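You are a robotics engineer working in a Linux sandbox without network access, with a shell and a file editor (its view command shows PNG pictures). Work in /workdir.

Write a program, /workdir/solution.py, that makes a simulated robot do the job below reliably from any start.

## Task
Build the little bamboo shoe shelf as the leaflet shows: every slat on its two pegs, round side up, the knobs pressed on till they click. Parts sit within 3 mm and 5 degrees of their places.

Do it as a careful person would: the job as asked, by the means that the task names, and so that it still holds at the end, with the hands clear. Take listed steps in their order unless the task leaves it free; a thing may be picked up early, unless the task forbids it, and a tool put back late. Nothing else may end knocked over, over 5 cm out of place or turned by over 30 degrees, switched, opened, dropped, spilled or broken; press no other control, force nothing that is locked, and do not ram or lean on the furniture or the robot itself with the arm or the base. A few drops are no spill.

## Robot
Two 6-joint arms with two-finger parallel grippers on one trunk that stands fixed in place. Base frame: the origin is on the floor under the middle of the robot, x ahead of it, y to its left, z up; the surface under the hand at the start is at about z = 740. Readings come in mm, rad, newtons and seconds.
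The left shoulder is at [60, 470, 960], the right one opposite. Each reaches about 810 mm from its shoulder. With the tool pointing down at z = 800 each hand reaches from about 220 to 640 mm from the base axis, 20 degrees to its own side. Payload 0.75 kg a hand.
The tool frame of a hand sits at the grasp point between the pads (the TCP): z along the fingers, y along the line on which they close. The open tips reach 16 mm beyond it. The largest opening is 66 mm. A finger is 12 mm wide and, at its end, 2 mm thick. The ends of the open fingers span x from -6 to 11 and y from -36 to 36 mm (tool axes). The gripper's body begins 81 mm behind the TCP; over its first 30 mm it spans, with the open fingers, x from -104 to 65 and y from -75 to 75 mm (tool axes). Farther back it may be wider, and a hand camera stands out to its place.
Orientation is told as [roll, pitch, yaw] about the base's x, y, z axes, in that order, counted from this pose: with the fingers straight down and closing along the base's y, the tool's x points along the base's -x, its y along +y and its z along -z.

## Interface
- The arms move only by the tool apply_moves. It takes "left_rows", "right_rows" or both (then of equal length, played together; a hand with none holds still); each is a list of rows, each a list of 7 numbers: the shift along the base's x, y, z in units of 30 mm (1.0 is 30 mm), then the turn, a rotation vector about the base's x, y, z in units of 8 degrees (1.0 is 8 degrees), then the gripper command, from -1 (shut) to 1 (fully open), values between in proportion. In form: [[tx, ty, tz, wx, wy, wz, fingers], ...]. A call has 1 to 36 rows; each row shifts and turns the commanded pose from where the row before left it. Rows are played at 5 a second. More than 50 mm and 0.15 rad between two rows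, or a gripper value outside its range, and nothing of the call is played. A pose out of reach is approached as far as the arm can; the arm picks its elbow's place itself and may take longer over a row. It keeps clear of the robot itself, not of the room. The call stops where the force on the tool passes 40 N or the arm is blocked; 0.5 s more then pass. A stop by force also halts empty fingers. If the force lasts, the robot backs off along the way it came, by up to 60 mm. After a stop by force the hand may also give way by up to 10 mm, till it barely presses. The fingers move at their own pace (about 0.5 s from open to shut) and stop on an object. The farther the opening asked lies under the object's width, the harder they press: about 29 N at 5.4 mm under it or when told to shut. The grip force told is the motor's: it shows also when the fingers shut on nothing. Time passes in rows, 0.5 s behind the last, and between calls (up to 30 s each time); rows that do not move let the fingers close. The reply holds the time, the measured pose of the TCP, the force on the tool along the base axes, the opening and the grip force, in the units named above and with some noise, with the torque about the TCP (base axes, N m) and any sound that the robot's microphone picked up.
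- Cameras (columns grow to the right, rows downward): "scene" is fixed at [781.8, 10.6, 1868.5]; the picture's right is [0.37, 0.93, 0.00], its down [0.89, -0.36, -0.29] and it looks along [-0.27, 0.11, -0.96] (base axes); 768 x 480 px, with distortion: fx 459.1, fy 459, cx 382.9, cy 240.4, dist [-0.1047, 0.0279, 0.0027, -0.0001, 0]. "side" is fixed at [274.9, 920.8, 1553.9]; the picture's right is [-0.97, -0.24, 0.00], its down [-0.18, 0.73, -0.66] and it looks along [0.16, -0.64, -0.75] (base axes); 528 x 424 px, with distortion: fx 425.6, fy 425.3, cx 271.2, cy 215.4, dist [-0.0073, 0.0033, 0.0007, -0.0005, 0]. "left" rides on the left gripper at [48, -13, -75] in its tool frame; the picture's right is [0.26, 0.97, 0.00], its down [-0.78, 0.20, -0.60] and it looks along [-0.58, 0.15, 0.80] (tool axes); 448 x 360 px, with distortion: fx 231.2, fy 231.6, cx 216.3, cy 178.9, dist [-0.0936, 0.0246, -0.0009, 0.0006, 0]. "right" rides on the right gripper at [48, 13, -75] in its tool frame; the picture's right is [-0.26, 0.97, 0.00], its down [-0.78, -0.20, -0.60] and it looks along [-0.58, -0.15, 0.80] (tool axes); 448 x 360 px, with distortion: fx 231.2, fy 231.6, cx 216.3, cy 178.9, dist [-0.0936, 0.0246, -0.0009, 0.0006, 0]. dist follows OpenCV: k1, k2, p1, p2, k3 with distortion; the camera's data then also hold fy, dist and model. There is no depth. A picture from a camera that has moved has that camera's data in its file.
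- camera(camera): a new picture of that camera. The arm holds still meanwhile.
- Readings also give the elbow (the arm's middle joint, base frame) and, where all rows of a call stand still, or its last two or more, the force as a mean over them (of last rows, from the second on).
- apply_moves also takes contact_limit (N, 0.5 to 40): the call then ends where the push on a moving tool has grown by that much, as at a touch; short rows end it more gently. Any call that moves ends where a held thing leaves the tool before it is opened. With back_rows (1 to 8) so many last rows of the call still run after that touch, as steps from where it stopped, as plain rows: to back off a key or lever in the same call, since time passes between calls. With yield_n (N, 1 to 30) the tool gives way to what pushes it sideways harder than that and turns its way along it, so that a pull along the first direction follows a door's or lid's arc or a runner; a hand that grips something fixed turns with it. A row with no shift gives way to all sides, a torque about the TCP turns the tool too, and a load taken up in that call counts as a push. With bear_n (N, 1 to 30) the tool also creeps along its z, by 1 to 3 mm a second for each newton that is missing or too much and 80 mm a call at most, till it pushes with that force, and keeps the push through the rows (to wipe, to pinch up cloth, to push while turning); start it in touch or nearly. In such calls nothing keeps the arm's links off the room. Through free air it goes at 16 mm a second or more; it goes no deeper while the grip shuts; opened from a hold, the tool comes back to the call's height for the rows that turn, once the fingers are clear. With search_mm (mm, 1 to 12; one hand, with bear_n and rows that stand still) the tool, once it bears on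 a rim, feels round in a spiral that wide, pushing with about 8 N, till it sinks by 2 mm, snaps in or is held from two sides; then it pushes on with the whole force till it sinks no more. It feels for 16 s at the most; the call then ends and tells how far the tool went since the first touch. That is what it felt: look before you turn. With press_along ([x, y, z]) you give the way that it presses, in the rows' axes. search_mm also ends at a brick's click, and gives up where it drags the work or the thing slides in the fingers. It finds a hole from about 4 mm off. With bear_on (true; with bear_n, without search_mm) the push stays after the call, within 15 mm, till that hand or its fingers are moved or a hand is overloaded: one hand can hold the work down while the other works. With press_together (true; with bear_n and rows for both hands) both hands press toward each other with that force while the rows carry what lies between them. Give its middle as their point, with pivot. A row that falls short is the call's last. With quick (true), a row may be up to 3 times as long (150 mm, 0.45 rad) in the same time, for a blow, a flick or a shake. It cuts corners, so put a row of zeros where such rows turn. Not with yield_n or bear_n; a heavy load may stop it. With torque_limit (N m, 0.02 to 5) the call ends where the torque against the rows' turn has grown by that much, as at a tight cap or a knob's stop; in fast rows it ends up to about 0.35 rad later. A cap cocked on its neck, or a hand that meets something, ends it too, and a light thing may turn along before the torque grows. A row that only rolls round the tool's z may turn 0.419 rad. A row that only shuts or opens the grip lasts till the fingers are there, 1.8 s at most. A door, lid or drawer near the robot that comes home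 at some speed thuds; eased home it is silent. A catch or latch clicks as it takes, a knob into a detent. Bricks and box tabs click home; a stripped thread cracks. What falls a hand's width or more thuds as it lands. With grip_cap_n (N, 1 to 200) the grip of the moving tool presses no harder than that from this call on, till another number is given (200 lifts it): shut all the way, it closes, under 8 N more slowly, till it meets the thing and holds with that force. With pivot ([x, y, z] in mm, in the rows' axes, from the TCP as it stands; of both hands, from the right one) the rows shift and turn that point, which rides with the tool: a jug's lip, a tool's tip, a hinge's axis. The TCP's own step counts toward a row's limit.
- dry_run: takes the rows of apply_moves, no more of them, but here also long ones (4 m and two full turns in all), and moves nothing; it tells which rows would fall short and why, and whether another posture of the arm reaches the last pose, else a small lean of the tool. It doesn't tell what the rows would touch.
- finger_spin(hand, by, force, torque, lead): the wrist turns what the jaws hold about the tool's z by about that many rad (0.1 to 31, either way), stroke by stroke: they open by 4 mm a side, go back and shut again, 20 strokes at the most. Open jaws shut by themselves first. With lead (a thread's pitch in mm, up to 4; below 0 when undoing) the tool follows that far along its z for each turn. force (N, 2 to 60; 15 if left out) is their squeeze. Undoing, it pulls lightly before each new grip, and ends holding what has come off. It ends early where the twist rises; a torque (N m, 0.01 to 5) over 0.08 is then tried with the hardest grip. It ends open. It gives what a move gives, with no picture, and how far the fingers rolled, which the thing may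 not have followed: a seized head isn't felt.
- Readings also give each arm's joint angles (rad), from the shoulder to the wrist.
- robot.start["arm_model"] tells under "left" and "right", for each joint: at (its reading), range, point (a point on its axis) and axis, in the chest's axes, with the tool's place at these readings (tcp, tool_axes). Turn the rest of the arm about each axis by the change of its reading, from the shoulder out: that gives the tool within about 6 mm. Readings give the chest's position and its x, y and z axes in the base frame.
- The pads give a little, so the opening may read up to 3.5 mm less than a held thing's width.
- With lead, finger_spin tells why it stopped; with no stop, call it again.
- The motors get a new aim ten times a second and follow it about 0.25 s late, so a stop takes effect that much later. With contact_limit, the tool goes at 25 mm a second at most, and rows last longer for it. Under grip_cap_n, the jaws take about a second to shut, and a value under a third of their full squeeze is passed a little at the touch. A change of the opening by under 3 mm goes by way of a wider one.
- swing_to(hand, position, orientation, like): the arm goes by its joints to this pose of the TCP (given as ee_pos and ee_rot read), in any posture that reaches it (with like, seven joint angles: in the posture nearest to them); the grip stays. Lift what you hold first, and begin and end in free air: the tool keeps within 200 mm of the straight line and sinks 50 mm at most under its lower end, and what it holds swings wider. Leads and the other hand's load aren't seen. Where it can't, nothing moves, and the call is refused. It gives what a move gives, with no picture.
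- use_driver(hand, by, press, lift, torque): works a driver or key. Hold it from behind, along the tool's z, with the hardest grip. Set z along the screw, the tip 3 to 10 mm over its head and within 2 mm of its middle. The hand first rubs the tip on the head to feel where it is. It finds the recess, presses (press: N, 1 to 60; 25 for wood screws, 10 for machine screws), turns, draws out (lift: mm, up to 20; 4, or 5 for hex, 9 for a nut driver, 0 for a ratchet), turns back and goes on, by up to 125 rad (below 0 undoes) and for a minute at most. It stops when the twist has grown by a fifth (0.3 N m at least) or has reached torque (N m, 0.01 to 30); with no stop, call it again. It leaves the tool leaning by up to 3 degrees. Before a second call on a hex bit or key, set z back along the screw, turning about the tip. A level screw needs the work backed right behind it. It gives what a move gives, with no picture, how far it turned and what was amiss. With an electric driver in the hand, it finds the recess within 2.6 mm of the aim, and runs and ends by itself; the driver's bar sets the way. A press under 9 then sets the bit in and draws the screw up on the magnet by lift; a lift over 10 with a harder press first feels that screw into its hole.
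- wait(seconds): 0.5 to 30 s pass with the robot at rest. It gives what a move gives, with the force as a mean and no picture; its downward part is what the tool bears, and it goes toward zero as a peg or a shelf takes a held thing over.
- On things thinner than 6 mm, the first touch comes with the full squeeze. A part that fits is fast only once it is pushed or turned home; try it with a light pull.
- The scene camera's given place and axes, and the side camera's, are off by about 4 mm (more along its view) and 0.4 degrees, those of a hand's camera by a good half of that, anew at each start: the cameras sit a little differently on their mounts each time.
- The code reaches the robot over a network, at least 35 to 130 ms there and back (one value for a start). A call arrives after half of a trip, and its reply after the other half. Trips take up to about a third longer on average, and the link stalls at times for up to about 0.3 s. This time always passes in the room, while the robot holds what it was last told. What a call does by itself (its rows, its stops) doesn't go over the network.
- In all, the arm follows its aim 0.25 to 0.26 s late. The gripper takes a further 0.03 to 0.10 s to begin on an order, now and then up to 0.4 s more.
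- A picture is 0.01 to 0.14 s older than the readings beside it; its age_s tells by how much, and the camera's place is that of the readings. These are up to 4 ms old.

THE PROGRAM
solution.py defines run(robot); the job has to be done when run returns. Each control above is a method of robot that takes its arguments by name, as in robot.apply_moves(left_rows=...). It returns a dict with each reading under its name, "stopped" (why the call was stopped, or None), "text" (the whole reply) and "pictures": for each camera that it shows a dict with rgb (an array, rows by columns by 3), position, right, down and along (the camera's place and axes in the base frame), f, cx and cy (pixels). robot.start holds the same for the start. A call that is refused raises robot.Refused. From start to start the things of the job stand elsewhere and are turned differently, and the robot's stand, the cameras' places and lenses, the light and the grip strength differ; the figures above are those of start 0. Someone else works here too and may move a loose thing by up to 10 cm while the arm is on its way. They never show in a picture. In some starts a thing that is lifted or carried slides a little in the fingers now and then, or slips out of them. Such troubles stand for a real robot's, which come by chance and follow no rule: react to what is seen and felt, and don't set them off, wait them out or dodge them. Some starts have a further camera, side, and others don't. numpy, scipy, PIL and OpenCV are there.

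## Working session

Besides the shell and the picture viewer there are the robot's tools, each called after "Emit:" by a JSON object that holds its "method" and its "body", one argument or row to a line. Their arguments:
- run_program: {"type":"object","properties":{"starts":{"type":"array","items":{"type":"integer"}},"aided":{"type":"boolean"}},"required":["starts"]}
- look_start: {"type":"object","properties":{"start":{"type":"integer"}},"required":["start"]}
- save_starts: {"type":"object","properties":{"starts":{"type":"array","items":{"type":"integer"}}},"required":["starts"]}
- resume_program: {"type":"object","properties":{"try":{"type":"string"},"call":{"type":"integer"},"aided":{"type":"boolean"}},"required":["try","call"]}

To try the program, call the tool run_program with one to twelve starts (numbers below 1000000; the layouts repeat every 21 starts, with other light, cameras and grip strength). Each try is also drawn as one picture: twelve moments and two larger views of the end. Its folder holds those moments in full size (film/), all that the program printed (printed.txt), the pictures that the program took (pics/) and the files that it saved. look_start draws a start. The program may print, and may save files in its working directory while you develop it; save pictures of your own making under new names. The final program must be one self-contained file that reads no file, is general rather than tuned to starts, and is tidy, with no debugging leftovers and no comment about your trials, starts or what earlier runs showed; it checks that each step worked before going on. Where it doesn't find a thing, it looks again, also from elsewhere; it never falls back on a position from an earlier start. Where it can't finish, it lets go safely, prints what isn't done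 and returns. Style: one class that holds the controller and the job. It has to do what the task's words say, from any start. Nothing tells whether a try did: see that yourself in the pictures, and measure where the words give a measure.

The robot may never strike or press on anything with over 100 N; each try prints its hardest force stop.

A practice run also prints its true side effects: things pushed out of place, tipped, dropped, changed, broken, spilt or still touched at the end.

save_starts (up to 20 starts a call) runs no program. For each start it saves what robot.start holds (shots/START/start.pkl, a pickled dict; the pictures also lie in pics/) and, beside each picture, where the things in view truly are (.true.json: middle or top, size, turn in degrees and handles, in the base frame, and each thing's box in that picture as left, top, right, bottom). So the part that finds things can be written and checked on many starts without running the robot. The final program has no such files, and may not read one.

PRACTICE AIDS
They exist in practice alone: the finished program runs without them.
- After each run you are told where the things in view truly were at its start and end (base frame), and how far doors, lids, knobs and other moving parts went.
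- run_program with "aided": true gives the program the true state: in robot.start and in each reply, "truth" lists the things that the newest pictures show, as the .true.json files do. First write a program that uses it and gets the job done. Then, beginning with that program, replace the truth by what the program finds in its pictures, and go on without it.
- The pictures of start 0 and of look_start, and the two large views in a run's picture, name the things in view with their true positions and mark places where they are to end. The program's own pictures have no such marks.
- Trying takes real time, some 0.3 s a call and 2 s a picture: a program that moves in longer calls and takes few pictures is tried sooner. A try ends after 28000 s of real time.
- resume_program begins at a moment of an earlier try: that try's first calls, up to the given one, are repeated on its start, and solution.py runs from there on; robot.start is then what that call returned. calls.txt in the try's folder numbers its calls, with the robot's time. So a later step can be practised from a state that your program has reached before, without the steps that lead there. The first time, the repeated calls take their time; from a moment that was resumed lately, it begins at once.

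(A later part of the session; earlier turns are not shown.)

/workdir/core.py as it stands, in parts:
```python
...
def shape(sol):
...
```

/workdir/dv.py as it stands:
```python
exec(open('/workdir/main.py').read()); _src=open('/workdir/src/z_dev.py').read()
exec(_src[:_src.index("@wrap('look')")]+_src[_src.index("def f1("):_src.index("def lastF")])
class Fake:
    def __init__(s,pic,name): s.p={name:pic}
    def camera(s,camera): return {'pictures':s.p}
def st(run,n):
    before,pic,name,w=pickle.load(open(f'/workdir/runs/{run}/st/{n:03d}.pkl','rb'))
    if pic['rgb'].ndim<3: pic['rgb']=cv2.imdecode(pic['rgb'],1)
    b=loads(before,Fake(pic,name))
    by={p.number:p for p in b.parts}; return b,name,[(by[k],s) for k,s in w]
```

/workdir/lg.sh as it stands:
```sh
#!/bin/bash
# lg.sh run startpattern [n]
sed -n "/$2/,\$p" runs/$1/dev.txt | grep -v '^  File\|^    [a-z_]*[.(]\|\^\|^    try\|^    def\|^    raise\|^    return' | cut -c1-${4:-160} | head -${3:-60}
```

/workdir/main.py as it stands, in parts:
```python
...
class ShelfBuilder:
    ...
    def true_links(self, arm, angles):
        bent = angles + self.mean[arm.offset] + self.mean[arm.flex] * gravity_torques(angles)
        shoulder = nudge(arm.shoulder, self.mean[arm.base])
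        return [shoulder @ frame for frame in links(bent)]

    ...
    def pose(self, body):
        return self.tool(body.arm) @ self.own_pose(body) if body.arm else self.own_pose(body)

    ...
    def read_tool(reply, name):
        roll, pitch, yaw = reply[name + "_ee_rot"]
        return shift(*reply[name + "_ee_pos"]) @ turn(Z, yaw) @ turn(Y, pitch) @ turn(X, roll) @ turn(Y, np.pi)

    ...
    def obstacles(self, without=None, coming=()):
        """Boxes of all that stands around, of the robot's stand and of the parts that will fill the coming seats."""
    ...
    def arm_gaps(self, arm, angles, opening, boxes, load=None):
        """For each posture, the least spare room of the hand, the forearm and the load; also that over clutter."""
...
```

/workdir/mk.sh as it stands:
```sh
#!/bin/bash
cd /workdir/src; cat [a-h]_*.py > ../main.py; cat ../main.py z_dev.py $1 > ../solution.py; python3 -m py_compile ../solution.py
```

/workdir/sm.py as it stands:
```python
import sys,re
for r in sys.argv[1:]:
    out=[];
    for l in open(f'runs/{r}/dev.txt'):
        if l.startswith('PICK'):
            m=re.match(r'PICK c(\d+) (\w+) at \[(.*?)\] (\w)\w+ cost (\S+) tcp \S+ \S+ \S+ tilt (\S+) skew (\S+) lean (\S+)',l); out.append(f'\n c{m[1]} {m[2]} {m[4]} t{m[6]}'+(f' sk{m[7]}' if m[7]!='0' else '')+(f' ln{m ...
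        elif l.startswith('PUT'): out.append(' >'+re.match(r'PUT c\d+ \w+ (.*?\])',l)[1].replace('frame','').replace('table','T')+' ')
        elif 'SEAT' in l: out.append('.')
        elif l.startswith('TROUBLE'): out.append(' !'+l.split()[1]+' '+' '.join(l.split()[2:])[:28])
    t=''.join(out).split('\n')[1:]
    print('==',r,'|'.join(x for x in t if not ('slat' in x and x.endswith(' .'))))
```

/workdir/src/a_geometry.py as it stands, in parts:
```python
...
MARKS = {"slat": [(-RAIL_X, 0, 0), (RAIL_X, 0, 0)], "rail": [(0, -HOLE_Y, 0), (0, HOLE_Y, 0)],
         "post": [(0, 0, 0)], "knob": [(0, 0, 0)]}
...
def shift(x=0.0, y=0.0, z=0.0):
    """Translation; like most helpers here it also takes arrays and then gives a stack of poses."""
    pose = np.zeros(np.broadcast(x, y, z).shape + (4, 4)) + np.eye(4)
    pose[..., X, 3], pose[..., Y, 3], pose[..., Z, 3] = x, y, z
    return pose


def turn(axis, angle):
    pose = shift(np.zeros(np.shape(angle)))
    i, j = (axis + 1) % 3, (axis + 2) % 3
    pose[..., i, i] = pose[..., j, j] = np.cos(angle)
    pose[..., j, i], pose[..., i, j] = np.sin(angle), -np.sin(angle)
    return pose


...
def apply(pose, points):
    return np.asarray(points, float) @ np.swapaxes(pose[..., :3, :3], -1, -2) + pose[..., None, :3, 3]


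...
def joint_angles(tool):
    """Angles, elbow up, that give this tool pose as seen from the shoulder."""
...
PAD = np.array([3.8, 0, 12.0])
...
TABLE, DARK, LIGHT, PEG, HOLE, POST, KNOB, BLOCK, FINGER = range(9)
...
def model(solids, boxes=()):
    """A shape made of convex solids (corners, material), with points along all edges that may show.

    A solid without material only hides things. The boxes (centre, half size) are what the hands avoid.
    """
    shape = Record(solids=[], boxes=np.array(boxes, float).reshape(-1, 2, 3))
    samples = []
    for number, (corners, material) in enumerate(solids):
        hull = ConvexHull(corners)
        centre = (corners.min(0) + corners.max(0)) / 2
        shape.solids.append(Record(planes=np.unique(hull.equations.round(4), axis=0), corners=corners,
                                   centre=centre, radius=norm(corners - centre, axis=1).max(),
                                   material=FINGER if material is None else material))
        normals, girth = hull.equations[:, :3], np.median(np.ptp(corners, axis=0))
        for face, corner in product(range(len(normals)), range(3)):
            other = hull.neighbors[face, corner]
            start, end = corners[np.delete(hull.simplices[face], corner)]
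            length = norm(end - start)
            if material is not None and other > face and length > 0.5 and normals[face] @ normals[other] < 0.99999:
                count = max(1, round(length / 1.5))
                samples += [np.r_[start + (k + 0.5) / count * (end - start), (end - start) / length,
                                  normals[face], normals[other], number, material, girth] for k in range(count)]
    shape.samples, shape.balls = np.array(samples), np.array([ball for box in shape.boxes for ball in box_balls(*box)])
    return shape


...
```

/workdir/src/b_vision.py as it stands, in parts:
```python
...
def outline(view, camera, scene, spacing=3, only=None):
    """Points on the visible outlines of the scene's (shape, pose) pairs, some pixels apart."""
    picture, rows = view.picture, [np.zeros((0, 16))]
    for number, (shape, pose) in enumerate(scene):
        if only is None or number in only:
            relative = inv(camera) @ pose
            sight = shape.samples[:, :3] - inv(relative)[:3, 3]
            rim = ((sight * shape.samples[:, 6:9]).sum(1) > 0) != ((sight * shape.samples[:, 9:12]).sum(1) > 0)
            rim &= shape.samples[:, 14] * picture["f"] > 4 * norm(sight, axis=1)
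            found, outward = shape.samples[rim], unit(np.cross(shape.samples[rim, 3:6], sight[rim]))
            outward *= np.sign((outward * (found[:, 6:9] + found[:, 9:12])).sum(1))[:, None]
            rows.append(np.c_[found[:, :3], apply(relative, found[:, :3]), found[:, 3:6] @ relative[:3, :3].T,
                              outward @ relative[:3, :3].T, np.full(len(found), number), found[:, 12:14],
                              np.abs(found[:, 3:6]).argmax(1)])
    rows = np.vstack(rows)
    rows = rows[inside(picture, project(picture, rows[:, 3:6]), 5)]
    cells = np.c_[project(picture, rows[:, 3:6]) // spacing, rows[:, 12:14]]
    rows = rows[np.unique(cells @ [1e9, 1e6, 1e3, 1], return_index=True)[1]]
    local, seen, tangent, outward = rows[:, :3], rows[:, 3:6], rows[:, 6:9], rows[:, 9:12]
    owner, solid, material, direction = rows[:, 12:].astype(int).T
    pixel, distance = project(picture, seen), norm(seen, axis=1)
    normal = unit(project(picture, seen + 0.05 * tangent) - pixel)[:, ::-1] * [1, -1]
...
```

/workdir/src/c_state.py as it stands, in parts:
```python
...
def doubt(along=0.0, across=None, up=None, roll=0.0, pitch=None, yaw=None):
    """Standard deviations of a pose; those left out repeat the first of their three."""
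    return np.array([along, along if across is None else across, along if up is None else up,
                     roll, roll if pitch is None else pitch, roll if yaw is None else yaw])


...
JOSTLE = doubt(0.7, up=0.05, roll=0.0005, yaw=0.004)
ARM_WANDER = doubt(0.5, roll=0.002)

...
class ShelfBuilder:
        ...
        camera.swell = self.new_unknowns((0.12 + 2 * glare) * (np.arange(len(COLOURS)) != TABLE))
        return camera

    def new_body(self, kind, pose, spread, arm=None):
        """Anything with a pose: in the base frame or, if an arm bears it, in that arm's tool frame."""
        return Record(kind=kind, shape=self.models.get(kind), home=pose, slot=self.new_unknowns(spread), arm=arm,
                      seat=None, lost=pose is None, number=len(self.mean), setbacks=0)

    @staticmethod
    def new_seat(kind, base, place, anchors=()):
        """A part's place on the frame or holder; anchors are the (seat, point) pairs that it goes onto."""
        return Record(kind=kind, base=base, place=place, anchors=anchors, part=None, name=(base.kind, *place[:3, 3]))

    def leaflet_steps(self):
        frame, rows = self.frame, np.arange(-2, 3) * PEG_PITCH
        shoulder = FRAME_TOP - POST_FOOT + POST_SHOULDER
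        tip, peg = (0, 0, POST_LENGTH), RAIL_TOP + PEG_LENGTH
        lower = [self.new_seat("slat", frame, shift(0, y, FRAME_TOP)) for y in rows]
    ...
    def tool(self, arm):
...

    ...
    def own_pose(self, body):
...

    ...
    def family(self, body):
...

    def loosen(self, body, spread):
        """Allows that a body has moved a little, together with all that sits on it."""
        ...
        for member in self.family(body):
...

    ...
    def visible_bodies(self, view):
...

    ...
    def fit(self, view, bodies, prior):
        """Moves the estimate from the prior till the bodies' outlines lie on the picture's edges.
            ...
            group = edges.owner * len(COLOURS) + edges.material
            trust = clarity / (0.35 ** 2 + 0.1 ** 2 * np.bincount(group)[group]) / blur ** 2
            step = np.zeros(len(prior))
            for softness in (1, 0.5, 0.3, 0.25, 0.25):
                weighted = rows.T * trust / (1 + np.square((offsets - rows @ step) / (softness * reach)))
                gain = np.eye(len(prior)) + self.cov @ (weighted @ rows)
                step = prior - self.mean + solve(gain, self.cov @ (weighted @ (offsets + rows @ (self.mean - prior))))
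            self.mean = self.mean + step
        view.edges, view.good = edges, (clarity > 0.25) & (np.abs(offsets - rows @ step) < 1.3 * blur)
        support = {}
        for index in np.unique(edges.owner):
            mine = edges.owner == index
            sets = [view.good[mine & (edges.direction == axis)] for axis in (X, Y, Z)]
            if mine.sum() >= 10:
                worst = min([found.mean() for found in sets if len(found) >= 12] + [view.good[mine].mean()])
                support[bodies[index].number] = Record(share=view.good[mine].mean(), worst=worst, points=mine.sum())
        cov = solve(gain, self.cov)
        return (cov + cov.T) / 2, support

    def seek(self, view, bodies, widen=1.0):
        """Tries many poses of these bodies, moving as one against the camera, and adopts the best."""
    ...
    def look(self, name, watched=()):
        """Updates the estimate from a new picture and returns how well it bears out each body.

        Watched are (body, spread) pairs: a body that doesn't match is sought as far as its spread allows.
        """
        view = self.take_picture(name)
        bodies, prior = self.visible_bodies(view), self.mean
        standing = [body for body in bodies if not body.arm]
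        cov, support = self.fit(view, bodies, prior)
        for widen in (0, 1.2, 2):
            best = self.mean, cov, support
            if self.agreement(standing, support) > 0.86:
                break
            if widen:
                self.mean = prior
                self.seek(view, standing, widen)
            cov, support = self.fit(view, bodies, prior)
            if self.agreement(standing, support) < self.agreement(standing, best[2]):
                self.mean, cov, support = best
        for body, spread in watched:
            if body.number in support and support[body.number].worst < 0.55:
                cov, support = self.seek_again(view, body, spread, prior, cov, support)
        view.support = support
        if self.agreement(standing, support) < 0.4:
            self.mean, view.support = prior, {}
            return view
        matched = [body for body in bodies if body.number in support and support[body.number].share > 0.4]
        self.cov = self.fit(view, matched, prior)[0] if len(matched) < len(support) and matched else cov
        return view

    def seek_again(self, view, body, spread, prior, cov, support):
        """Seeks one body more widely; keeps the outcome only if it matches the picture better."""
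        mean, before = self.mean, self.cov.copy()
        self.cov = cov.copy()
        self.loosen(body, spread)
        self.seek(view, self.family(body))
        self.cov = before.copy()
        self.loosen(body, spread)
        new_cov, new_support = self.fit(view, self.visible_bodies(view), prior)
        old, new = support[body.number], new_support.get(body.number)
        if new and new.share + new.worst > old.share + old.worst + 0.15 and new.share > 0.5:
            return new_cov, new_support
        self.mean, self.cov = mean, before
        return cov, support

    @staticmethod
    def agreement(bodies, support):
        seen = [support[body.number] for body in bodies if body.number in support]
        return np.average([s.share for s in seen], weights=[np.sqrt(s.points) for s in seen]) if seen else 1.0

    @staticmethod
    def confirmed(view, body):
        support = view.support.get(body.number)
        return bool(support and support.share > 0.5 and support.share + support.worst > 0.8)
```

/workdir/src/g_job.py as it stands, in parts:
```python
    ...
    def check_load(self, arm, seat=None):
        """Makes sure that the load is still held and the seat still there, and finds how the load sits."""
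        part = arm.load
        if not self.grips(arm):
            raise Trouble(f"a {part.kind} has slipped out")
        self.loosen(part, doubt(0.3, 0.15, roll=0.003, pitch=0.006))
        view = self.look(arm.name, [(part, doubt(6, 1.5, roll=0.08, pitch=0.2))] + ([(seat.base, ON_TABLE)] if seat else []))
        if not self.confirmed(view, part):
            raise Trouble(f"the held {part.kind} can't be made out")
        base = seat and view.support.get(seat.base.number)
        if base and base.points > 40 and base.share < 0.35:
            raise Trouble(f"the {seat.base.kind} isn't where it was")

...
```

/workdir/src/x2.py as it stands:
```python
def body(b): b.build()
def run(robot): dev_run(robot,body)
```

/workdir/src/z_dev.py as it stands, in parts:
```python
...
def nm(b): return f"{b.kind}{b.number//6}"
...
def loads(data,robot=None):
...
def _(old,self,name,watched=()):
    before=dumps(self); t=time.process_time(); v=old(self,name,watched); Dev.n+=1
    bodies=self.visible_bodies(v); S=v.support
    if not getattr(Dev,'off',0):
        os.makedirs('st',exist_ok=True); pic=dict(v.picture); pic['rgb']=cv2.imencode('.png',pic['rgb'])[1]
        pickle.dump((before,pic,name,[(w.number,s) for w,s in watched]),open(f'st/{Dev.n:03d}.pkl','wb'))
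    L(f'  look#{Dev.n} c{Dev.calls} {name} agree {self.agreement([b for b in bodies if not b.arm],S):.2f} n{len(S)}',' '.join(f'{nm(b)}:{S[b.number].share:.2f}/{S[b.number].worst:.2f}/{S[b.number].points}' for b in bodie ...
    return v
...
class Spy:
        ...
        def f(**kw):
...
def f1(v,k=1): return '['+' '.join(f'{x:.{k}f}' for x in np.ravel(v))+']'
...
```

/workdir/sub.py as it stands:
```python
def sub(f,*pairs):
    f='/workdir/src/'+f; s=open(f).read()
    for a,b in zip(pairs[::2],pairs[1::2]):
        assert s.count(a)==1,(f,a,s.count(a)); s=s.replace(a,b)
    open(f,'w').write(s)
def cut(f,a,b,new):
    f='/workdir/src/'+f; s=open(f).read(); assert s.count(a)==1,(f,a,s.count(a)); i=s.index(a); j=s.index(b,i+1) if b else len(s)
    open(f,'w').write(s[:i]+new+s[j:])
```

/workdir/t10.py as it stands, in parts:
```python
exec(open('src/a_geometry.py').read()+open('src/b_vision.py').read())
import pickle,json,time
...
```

View /workdir/v/a.png

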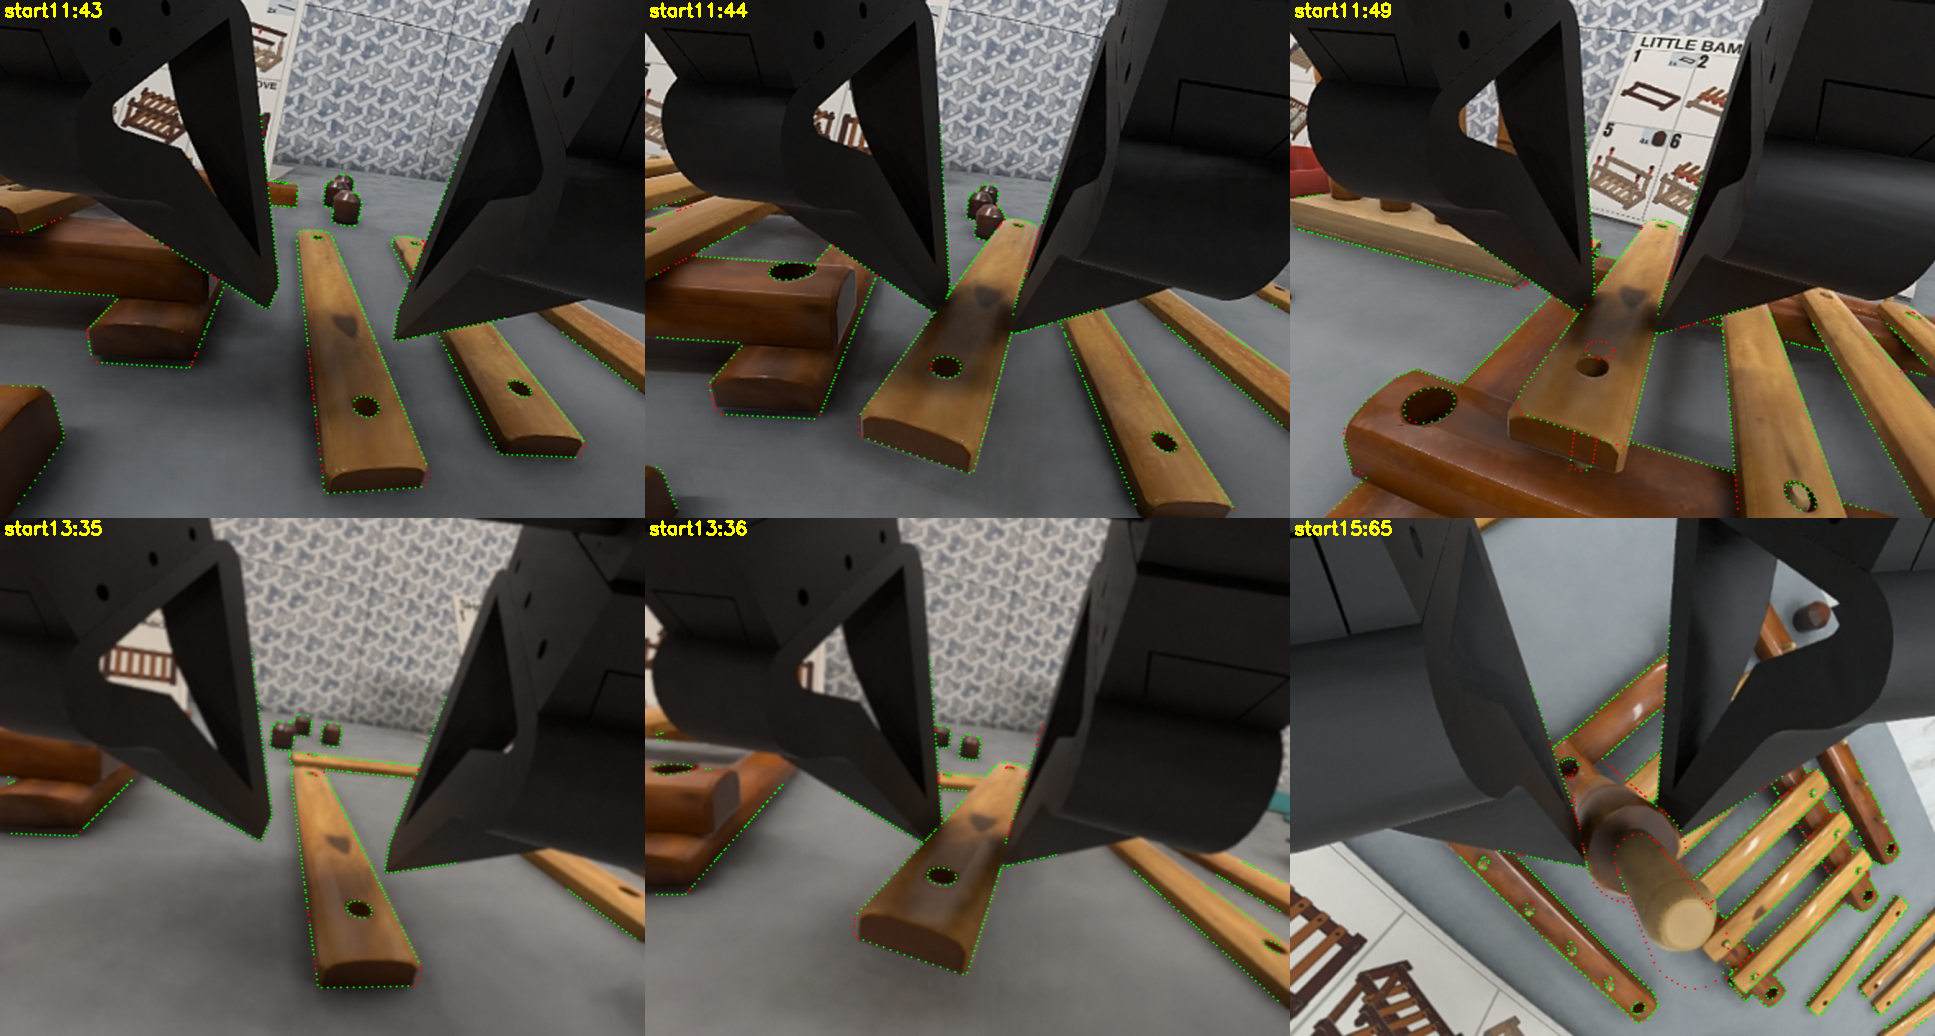

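```bash
cd /workdir && cat > e.py <<'E'
from sub import *
sub('a_geometry.py','''                count = max(1, round(length / 1.5))
''','''                count = max(1, round(length / 1.5))
                sides = [DARK if material == LIGHT and abs(normals[k, X]) > 0.99 else material for k in (face, other)]
''','normals[face], normals[other], number, material, girth]','normals[face], normals[other], number, *sides, girth]',
'''    A solid without material only hides things. The boxes''','''    A solid without material only hides things; light bamboo has dark ends. The boxes''')
sub('b_vision.py','''            rim = ((sight * shape.samples[:, 6:9]).sum(1) > 0) != ((sight * shape.samples[:, 9:12]).sum(1) > 0)
            rim &= shape.samples[:, 14] * picture["f"] > 4 * norm(sight, axis=1)
''','''            first, second = ((sight * shape.samples[:, k:k + 3]).sum(1) < 0 for k in (6, 9))
            rim = (first != second) & (shape.samples[:, 15] * picture["f"] > 4 * norm(sight, axis=1))
''','''np.full(len(found), number), found[:, 12:14],
                              np.abs''','''np.full(len(found), number), found[:, 12],
                              np.where(first[rim], found[:, 13], found[:, 14]), np.abs''')
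cut('c_state.py','    def seek_again(','    @staticmethod\n    def agreement','''    def seek_again(self, view, body, spread, prior, cov, support):
        """Seeks one body more widely; keeps the outcome only if it matches the picture clearly better."""
        mean, before, old = self.mean, self.cov.copy(), support[body.number]
        best = Record(score=old.share + old.worst + 0.15, mean=mean, before=before, cov=cov, support=support)
        for scale in (0.35, 1, 1):
            self.mean, self.cov = mean, cov.copy()
            self.loosen(body, scale * spread)
            self.seek(view, self.family(body))
            self.cov = before.copy()
            self.loosen(body, spread)
            new_cov, new_support = self.fit(view, self.visible_bodies(view), prior)
            new = new_support.get(body.number)
            if new and new.share + new.worst > best.score and new.share > max(0.5, old.share + 0.03):
                best = Record(score=new.share + new.worst, mean=self.mean, before=self.cov, cov=new_cov,
                              support=new_support)
            if best.score > 1.25:
                break
        self.mean, self.cov = best.mean, best.before
        return best.cov, best.support

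''')
sub('g_job.py','doubt(6, 1.5, roll=0.08, pitch=0.2)','IN_HAND')
sub('c_state.py','ARM_WANDER = ','IN_HAND = doubt(6, 0.4, roll=0.02, pitch=0.16)\nARM_WANDER = ')
E
python3 e.py; ./mk.sh x2.py; cat > t43.py <<'E'
exec(open('/workdir/dv.py').read())
import functools
grasp_table=functools.lru_cache(None)(grasp_table)
S=pickle.load(open('v/set.pkl','rb')); rng=np.random.default_rng(0)
for kind in sys.argv[2:]:
    o=[]
    for r,n in S[(kind,True)][:int(sys.argv[1])]:
        b,name,w=st(r,n); part=w[0][0]; w[0]=(part,IN_HAND); a0=b.own_pose(part); v=b.look(name,w); a=b.own_pose(part); s0=v.support.get(part.number)
        M=MARKS[kind]; d=lambda p,q: norm(apply(p,M)-apply(q,M),axis=1).max()
        b,name,w=st(r,n); part=w[0][0]; w[0]=(part,IN_HAND)
        down=b.tool(part.arm)[2,:3]*rng.uniform(3,9)+rng.normal(0,1,3)*[1,0,1]; pit=rng.normal(0,.06)
        part.home=shift(*down)@shift(*PAD)@turn(Y,pit)@shift(*-PAD)@b.own_pose(part); b.mean[part.slot]=0
        v=b.look(name,w); s1=v.support.get(part.number)
        if s0 and s1: o.append((s0.share,s0.worst,d(a,a0),s1.share,s1.worst,d(b.own_pose(part),a)))
        if o and (o[-1][5]>3 or o[-1][2]>3 or o[-1][0]<.5): print('  ',kind,r[9:],n,np.array(o[-1]),f1(down),round(pit,2))
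    o=np.array(o); print(kind,len(o),'share',np.percentile(o[:,0],[5,25,50]),'worst',np.percentile(o[:,1],[5,25,50]),'refound',np.percentile(o[:,5],[50,75,90]))
E
export OMP_NUM_THREADS=1; time (python3 t43.py 24 slat post > v/o1 & python3 t43.py 24 rail knob > v/o2; wait); cat v/o1 v/o2
```

```text
   slat 18 37 [ 0.94  0.83  0.56  0.8   0.68 10.73] [-0.4 -0.2 -6.7] -0.03
   slat 3 22 [0.91 0.9  0.09 0.67 0.62 3.83] [1.4 0.0 -2.8] 0.05
   slat 3 21 [0.92 0.77 0.68 0.74 0.7  4.78] [1.5 0.2 -5.6] 0.02
   slat 20 13 [0.89 0.87 0.75 0.61 0.58 8.08] [1.4 0.1 -6.5] 0.08
   slat 18 31 [0.84 0.68 5.62 0.72 0.7  3.14] [0.4 -0.1 -6.3] -0.13
   slat 12 36 [ 0.96  0.96  0.08  0.61  0.61 10.81] [0.9 0.0 -8.9] 0.05
   slat 11 29 [0.97 0.9  0.29 0.62 0.6  9.1 ] [0.2 0.1 -7.1] 0.04
slat 24 share [0.89 0.91 0.93] worst [0.66 0.77 0.86] refound [0.65 3.31 8.79]
   post 12 110 [0.78 0.48 0.78 0.75 0.52 3.15] [-2.6 -0.1 -6.9] -0.0
   post 12 76 [0.7  0.48 5.12 0.7  0.53 0.35] [-1.1 -0.0 -9.3] -0.14
   post 12 72 [0.82 0.68 3.87 0.8  0.67 2.15] [-3.3 0.1 -8.6] 0.11
   post 17 67 [0.87 0.81 3.98 0.86 0.81 1.05] [6.1 -0.1 -4.1] 0.06
   post 13 82 [0.73 0.63 0.24 0.43 0.17 5.84] [0.1 0.1 -3.7] 0.04
   post 18 104 [0.79 0.53 4.16 0.78 0.5  0.14] [-1.0 0.0 -7.2] -0.03
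   post 11 131 [ 0.67  0.62  0.38  0.58  0.5  14.7 ] [-0.6 0.1 -3.4] 0.05
   post 18 130 [ 0.75  0.38 10.51  0.73  0.38  4.78] [-1.6 -0.1 -8.4] -0.03
   post 15 81 [0.8  0.52 3.31 0.8  0.5  0.33] [6.2 0.0 -3.5] -0.04
   post 11 129 [0.73 0.67 3.77 0.7  0.65 0.63] [-1.2 -0.0 -7.7] -0.06
post 24 share [0.67 0.73 0.78] worst [0.4  0.53 0.63] refound [0.81 1.69 4.29]
   rail 17 58 [0.68 0.24 2.62 0.64 0.27 7.1 ] [-4.2 -0.1 -6.9] -0.07
   rail 16 114 [0.85 0.57 1.96 0.75 0.5  5.94] [-0.2 0.2 -6.6] 0.01
   rail 20 112 [0.85 0.51 1.88 0.84 0.47 3.23] [1.5 0.0 -5.6] 0.02
   rail 14 53 [0.82 0.35 4.8  0.85 0.35 1.34] [4.5 0.2 -7.3] 0.12
   rail 15 111 [ 0.52  0.37 18.03  0.44  0.27 14.42] [-4.1 0.0 -6.2] -0.08
   rail 3 103 [ 0.68  0.29  0.28  0.59  0.34 11.63] [-4.9 0.1 -7.4] 0.1
   rail 3 132 [ 0.64  0.5  15.04  0.63  0.5   0.2 ] [-0.1 -0.0 -3.3] 0.01
   rail 13 125 [0.88 0.46 1.29 0.84 0.41 7.36] [4.2 -0.0 -8.2] 0.05
   rail 15 129 [0.74 0.38 0.51 0.76 0.76 6.2 ] [4.4 -0.1 -5.7] 0.04
rail 24 share [0.65 0.73 0.79] worst [0.25 0.39 0.54] refound [0.78 3.91 7.29]
   knob 20 123 [0.69 0.67 3.53 0.57 0.57 0.22] [1.6 0.1 -4.9] -0.0
   knob 14 140 [0.72 0.55 1.73 0.28 0.06 9.35] [-3.4 0.1 -9.7] 0.07
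   knob 20 122 [0.67 0.62 3.27 0.62 0.57 0.78] [1.7 0.1 -3.3] 0.02
   knob 15 140 [0.73 0.64 0.15 0.32 0.18 6.38] [-1.9 0.1 -6.3] 0.06
   knob 20 148 [0.61 0.55 0.29 0.37 0.17 7.66] [2.6 0.7 -6.9] -0.0
   knob 17 141 [0.72 0.71 0.35 0.32 0.17 8.47] [1.7 0.1 -8.9] 0.11
   knob 19 61 [0.71 0.67 1.61 0.7  0.57 4.26] [4.2 0.0 -8.3] -0.01
   knob 17 132 [0.81 0.61 3.2  0.82 0.76 2.97] [-1.1 0.0 -7.2] -0.03
   knob 14 143 [0.66 0.42 0.9  0.32 0.21 5.72] [-3.8 0.1 -5.1] -0.03
   knob 20 136 [0.73 0.62 9.18 0.71 0.56 0.49] [-1.1 0.3 -9.3] 0.04
   knob 14 151 [ 0.8   0.64 11.33  0.77  0.68  0.58] [4.6 0.4 -5.6] -0.08
   knob 20 138 [ 0.55  0.49 11.84  0.51  0.39  0.77] [1.6 0.4 -5.0] -0.05
   knob 11 171 [0.87 0.74 0.33 0.59 0.54 9.24] [2.2 0.3 -6.6] -0.06
knob 24 share [0.61 0.68 0.72] worst [0.43 0.58 0.63] refound [1.04 4.63 8.23]
real	2m11.210s
user	4m13.015s
sys	0m2.597s
```

```bash
cd /workdir && tail -qn1 runs/015_*/dev.txt; cat > e.py <<'E'
from sub import *
cut('c_state.py','    def seek_again(','    @staticmethod\n    def agreement','''    def seek_again(self, view, body, spread, prior, cov, support):
        """Seeks one body more widely, a held one also lower down; keeps the outcome if it matches clearly better."""
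        mean, before = self.mean, self.cov
        self.cov = cov.copy()
        self.loosen(body, spread)
        best = Record(score=support[body.number].score + 0.06, mean=None)
        for sag, widen in [(0, 0), (0, 0.4), (0, 1)] + ([(4, 0), (8, 0)] if body.arm else [(0, 1.5)]):
            self.mean = mean.copy()
            if sag:
                self.mean[body.slot][:3] -= sag * self.tool(body.arm)[Z, :3]
            if widen:
                self.seek(view, self.family(body), widen)
            new = self.fit(view, self.family(body), mean)[1].get(body.number)
            if new and new.share > 0.5 and new.score > best.score:
                best = Record(score=new.score + 0.02, mean=self.mean)
        self.mean, self.cov = mean if best.mean is None else best.mean, before
        if best.mean is None:
            return cov, support
        self.loosen(body, spread)
        return self.fit(view, self.visible_bodies(view), prior)

''')
cut('c_state.py','        view.edges, view.good =','        cov = solve(gain','''        misfit = (offsets - rows @ step) / blur
        view.edges, view.good = edges, (clarity > 0.25) & (np.abs(misfit) < 1.3)
        # In the score, small features such as holes and ends weigh more than long sides.
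        feature, support = 3 * group + edges.direction, {}
        quality, weight = view.good * np.exp(-np.square(misfit)), (np.bincount(feature)[feature] + 8) ** -0.7
        for index in np.unique(edges.owner):
            mine = edges.owner == index
            if mine.sum() >= 10:
                support[bodies[index].number] = Record(share=view.good[mine].mean(), points=mine.sum(),
                                                       score=np.average(quality[mine], weights=weight[mine]))
''')
sub('c_state.py','support[body.number].worst < 0.55','support[body.number].score < 0.72','support.share > 0.5 and support.share + support.worst > 0.8','support.share > 0.5')
sub('z_dev.py','S[b.number].worst','S[b.number].score')
E
python3 e.py; ./mk.sh x2.py; sed -i 's/\.worst/.score/g; s/M=MARKS\[kind\]/M=MARKS[kind] if kind!="post" else [(0,0,110)]/' t43.py; export OMP_NUM_THREADS=1; time (python3 t43.py 24 slat post > v/o1 & python3 t43.py 24 rail knob > v/o2; wait); cat v/o1 v/o2
```

```text
real 2952 cpu 351 seated [5, 4, 2, 1, 0]
real 1642 cpu 184 seated [5, 3, 0, 0, 0]
real 1861 cpu 284 seated [5, 4, 1, 0, 0]
real 2462 cpu 287 seated [5, 4, 2, 0, 0]
real 2010 cpu 233 seated [5, 4, 2, 0, 0]
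real 3015 cpu 311 seated [5, 4, 2, 0, 0]
real 2386 cpu 312 seated [5, 4, 2, 0, 0]
real 2790 cpu 354 seated [5, 4, 2, 0, 0]
real 1752 cpu 218 seated [5, 3, 0, 0, 0]
real 2052 cpu 238 seated [5, 4, 2, 0, 0]
real 2179 cpu 255 seated [5, 4, 0, 0, 0]
real 2120 cpu 304 seated [5, 4, 1, 0, 0]
   slat 18 31 [0.84 0.56 5.62 0.67 0.51 6.37] [0.4 -0.1 -6.3] -0.13
slat 24 share [0.89 0.91 0.93] worst [0.63 0.66 0.74] refound [0.32 0.76 1.34]
   post 18 113 [0.79 0.66 3.3  0.78 0.65 0.03] [0.3 -0.0 -3.5] 0.02
   post 13 82 [0.73 0.55 0.2  0.43 0.31 6.69] [0.1 0.1 -3.7] 0.04
   post 11 131 [0.67 0.56 0.23 0.58 0.47 5.97] [-0.6 0.1 -3.4] 0.05
   post 14 115 [0.73 0.59 0.23 0.7  0.54 4.32] [1.4 -0.0 -5.0] -0.05
   post 11 129 [0.61 0.53 0.18 0.75 0.56 5.35] [-1.2 -0.0 -7.7] -0.06
post 24 share [0.67 0.73 0.78] worst [0.53 0.56 0.62] refound [0.34 0.78 5.04]
   rail 17 58 [0.68 0.49 2.62 0.69 0.54 3.37] [-4.2 -0.1 -6.9] -0.07
   rail 20 112 [0.85 0.59 1.88 0.84 0.56 3.23] [1.5 0.0 -5.6] 0.02
   rail 14 53 [0.85 0.58 6.22 0.85 0.57 1.07] [4.5 0.2 -7.3] 0.12
   rail 15 111 [ 0.57  0.45  4.95  0.44  0.3  17.28] [-4.1 0.0 -6.2] -0.08
   rail 3 103 [0.68 0.44 0.28 0.56 0.41 9.7 ] [-4.9 0.1 -7.4] 0.1
   rail 3 132 [ 0.63  0.44 15.16  0.66  0.44  0.63] [-0.1 -0.0 -3.3] 0.01
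   rail 15 129 [0.75 0.61 6.89 0.74 0.61 0.04] [4.4 -0.1 -5.7] 0.04
rail 24 share [0.64 0.74 0.79] worst [0.44 0.52 0.59] refound [0.63 1.67 3.32]
   knob 20 123 [0.69 0.57 3.49 0.67 0.55 0.12] [1.6 0.1 -4.9] -0.0
   knob 20 122 [0.67 0.5  3.12 0.67 0.5  0.04] [1.7 0.1 -3.3] 0.02
   knob 20 148 [0.61 0.5  0.29 0.47 0.31 4.07] [2.6 0.7 -6.9] -0.0
   knob 19 61 [0.85 0.75 3.82 0.77 0.67 1.23] [4.2 0.0 -8.3] -0.01
   knob 17 132 [0.82 0.72 4.   0.83 0.73 0.14] [-1.1 0.0 -7.2] -0.03
   knob 20 136 [0.72 0.63 9.15 0.71 0.62 0.68] [-1.1 0.3 -9.3] 0.04
   knob 14 151 [ 0.78  0.58 11.68  0.77  0.64  0.38] [4.6 0.4 -5.6] -0.08
   knob 20 138 [ 0.5   0.37 12.92  0.5   0.35  0.62] [1.6 0.4 -5.0] -0.05
   knob 11 171 [0.87 0.75 0.33 0.66 0.56 9.09] [2.2 0.3 -6.6] -0.06
knob 24 share [0.61 0.68 0.72] worst [0.49 0.55 0.6 ] refound [0.36 0.82 1.32]
real	3m57.022s
user	6m45.808s
sys	0m3.376s
```

```bash
cd /workdir && ./lg.sh 015_start13 'PICK c120' 14 330; python3 sm.py 015_start13 015_start8; python3 - <<'E'
import cv2,glob,numpy as np
fs=sorted(glob.glob('/workdir/runs/015_start13/pics/*scene.png')); print([f[-13:] for f in fs])
a=cv2.imread(fs[1]); b=cv2.imread([f for f in fs if int(f[-13:-10])>122][0])
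s=cv2.imread(glob.glob('/workdir/runs/015_start13/pics/000_side.png')[0]) if glob.glob('/workdir/runs/015_start13/pics/000_side.png') else cv2.imread('/workdir/start0/pics/000_side.png')
s=cv2.resize(s,(768,617)); c=cv2.imread(fs[-1]); c=np.vstack([c,np.zeros((137,768,3),np.uint8)])
cv2.imwrite('/workdir/v/a.png',np.vstack([np.hstack([a,b]),np.hstack([s,c])]))
E
```

```text
PICK c120 slat31 at [624 399 740] left cost 8.0 tcp [-48 0 20] tilt 24 skew 0 lean 0 t555
  !! 122 {'stopped': 'stopped in row 7 (left hand): the force on the tool passed its limit at 40 N (the readings are from after the stop); the commanded pose is now the measured one', 'stops so far': '1, the hardest at 40 N', 'stopped in row 7 (left hand)': 'the force on the tool passed its limit at 40 N (the readings are from a
TROUBLE 122 the left arm stopped: stopped in row 7 (left hand): the force on the tool passed its limit at 40 N (the readings are from after the stop); the commanded pose is now the measured one
  !! 123 {'stops so far': '1, the hardest at 40 N'}
   opening 34 c123 -> 34.2 0.0
  !! 124 {'stops so far': '1, the hardest at 40 N'}
    to c124 [6.1 21.8 50.1][0.0 0.0 0.0] left [35.8 5.9 17.4][1.2 -7.1 0.1] F[-28 -6 -3]
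  !! 125 {'stops so far': '1, the hardest at 40 N'}
   travel left c124-125 q[1.35 -0.30 1.75 0.00 1.69 0.00] left [-3.4 -6.7 -3.5][3.4 -3.3 1.4]
  look#42 c126 scene agree 0.97 n20  0.4s
SURVEY 126 [('slat39', '[399 346 740 4]'), ('slat40', '[404 428 740 8]')]
PICK c126 slat39 at [399 346 740] left cost 0.0 tcp [-26 0 18] tilt 0 skew 0 lean 0 t589
  !! 127 {'stops so far': '1, the hardest at 40 N'}
   travel left c126-127 q[-0.39 0.24 2.17 0.01 0.67 -0.48] left [5.7 -1.1 4.0][-0.5 -0.9 -0.5]
== 015_start13  c120 slat31 l t24 !122 the left arm stopped: stoppe| c152 post25 l t-46 >[68 -145 18] .| c177 post26 l t19 >[-68 -145 18] .| c200 post27 l t0 >[68 145 18] .| c224 post28 l t0 >[-68 145 18]  !236 the held post can't be made  >[-68 145 18]  !241 the held post can't be made  >holder[0 -84 7] ........| c312 post28 l t19 >[-68 145 18] .| c341 rail30 l t-24 !351 a rail has slipped out| c356 rail30 l t-24 >[68 0 143] . !382 no rail can be brought to it !387 no rail can be brought to it !388 no rail can be brought to it !389 no rail can be brought to it !390 no rail can be brought to it
== 015_start8  c153 rail30 l t33 >T[423 83 2]  !164 the held rail can't be made  >T[423 83 2]  !171 the held rail can't be made  >T[423 83 2]  !178 the held rail can't be made  >T[423 83 2]  !192 a rail isn't where it was| c196 post25 l t-46 >[68 -145 18] .| c219 post26 l t24 >[-68 -145 18] .| c243 post27 l t0 >[68 145 18] ..| c285 post28 l t0 >[-68 145 18]  !298 the held post can't be made  >[-68 145 18]  !303 the held post can't be made  >holder[0 -84 7] ........| c374 post28 l t10 >[-68 145 18] .| c398 rail29 l t-24 >[68 0 143] . !426 no rail can be brought to it| c431 rail30 l t0 !434 a rail isn't where it was !439 no rail can be brought to it
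['000_scene.png', '006_scene.png', '154_scene.png', '182_scene.png', '276_scene.png', '281_scene.png', '384_scene.png', '399_scene.png', '431_scene.png', '432_scene.png', '433_scene.png', '434_scene.png']
```

View /workdir/v/a.png

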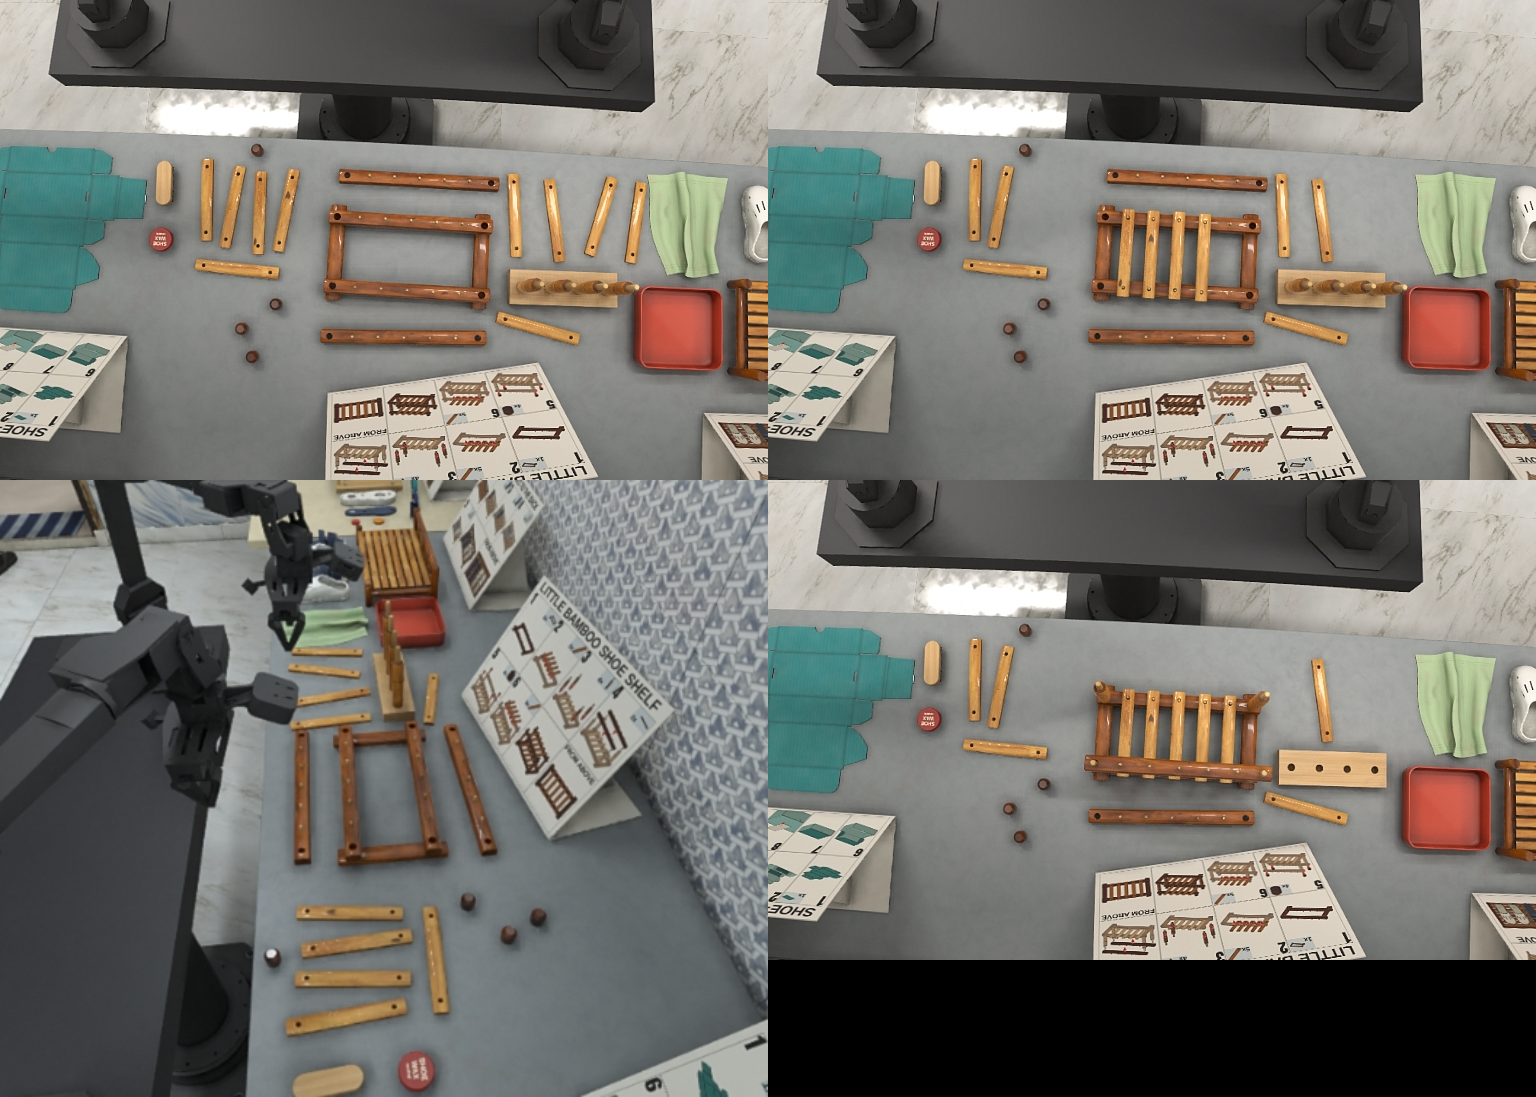

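```bash
cd /workdir && grep -n "SURVEY\|scene" runs/015_start13/dev.txt | head -4 | cut -c1-200; cat > t44.py <<'E'
exec(open('/workdir/dv.py').read())
log=pickle.load(open('runs/015_start13/calls.pkl','rb'))
b=loads(pickle.load(open('runs/015_start13/b0120.pkl','rb'))); arm=b.arms[0]
print([ (nm(p),f1(b.pose(p)[:3,3],0)) for p in b.parts[:6] if not p.lost],[nm(p) for p in b.parts if p.lost])
for i in range(118,125):
    k,kw,r=log[i]
    if k=='apply_moves':
        T=b.read_tool(r,'left'); q=joint_angles(inv(arm.shoulder)@T); fr=b.true_links(arm,q)
        print(i+1,len(kw.get('left_rows',[])),f1(fr[-1][:3,3],0),f1(fr[-1][:3,2],2),f1(fr[-1][:3,0],2),f1(q,2),r['left_ft_force'],r['left_torque'],'elbow',r['left_elbow'],b.arm_gaps(arm,q[None],34,b.obstacles()))
print(log[121][2]['text'][:900])
E
python3 t44.py
```

```text
3:  look#1 c4 scene agree 1.00 n0  0.1s
4:SURVEY 4 [('slat39', 'lost'), ('slat40', 'lost')]
162:  look#42 c126 scene agree 0.97 n20  0.4s
163:SURVEY 126 [('slat39', '[399 346 740 4]'), ('slat40', '[404 428 740 8]')]
[('frame23', '[495 134 740]'), ('holder24', '[542 444 740]'), ('post25', '[544 359 747]'), ('post26', '[543 415 747]'), ('post27', '[542 472 747]'), ('post28', '[541 528 747]')] ['slat39', 'slat40']
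119 9 [416 83 837] [0.64 -0.01 -0.76] [-0.76 -0.01 -0.64] [-1.05 0.56 1.70 0.98 0.67 -1.78] [7.0, -9.2, -5.8] [-0.23, 0.03, -0.26] elbow [162.3, 287.0, 1183.6] (array([31.54]), array([60.35]))
121 36 [593 462 977] [-0.18 -0.39 -0.90] [0.24 0.87 -0.43] [0.12 0.92 0.43 -0.40 1.94 1.83] [-17.3, -2.3, -2.4] [-0.07, 0.23, -0.1] elbow [334.7, 501.1, 1091.5] (array([32.]), array([172.23]))
122 8 [633 465 884] [-0.10 -0.39 -0.91] [0.21 0.89 -0.41] [0.12 1.10 0.39 -0.38 1.74 1.85] [14.5, 2.2, 0.8] [-0.07, 0.29, -0.08] elbow [354.1, 507.0, 1042.2] (array([32.]), array([80.16]))
123 4 [632 465 881] [-0.11 -0.40 -0.91] [0.21 0.89 -0.41] [0.12 1.10 0.40 -0.38 1.74 1.85] [16.7, 2.2, 0.6] [-0.08, 0.28, -0.12] elbow [354.1, 507.0, 1042.2] (array([32.]), array([77.05]))
124 11 [602 481 913] [-0.22 -0.41 -0.88] [0.16 0.88 -0.45] [0.16 1.07 0.37 -0.41 1.92 1.81] [-28.2, -5.6, -2.6] [0.17, -0.32, 0.12] elbow [347.8, 513.9, 1052.9] (array([29.99]), array([107.83]))
125 31 [125 724 1103] [-0.06 -0.12 -0.99] [-0.26 -0.96 0.13] [1.31 -0.23 1.68 0.04 1.76 -0.01] [1.5, 8.4, 5.2] [-0.18, -0.03, -0.04] elbow [55.1, 459.2, 1268.3] (array([32.]), array([301.18]))
time_s: 321.1
left_ee_pos: [639.1, 465.9, 883.2]
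left_ee_rot: [0.031, -0.389, -1.782]
left_ft_force: [14.5, 2.2, 0.8]
left_torque: [-0.07, 0.29, -0.08]
left_opening: 34.2
left_finger_force: 0.1
left_joint angles: [-0.12, 1.1, 0.0, 0.389, 0.382, 1.742, -1.848]
left_elbow: [354.1, 507.0, 1042.2]
right_ee_pos: [122.8, -722.3, 1121.0]
right_ee_rot: [0.031, -0.023, -1.36]
right_ft_force: [0.3, 0.0, 1.4]
right_torque: [0.2, 0.03, -0.02]
right_opening: 34.0
right_finger_force: 0.0
right_joint angles: [-1.351, -0.325, 0.0, 1.703, 0.031, 1.74, 0.014]
right_elbow: [50.7, -431.2, 1260.9]
left joints allow a turn about the tool's z of: [1.222, -4.887]
chest position: [-0.0, -0.1, 959.9]
chest axes: [[1.0, 0.0, 0.0], [0.0, 1.0, 0.0], [0.0, 0.0, 1.0]]
stops so far: 1, the hardest at 40 N
stopped in row 7 (left hand): the force on the tool passed its limit at 40 N (the readings are from after the stop)
```

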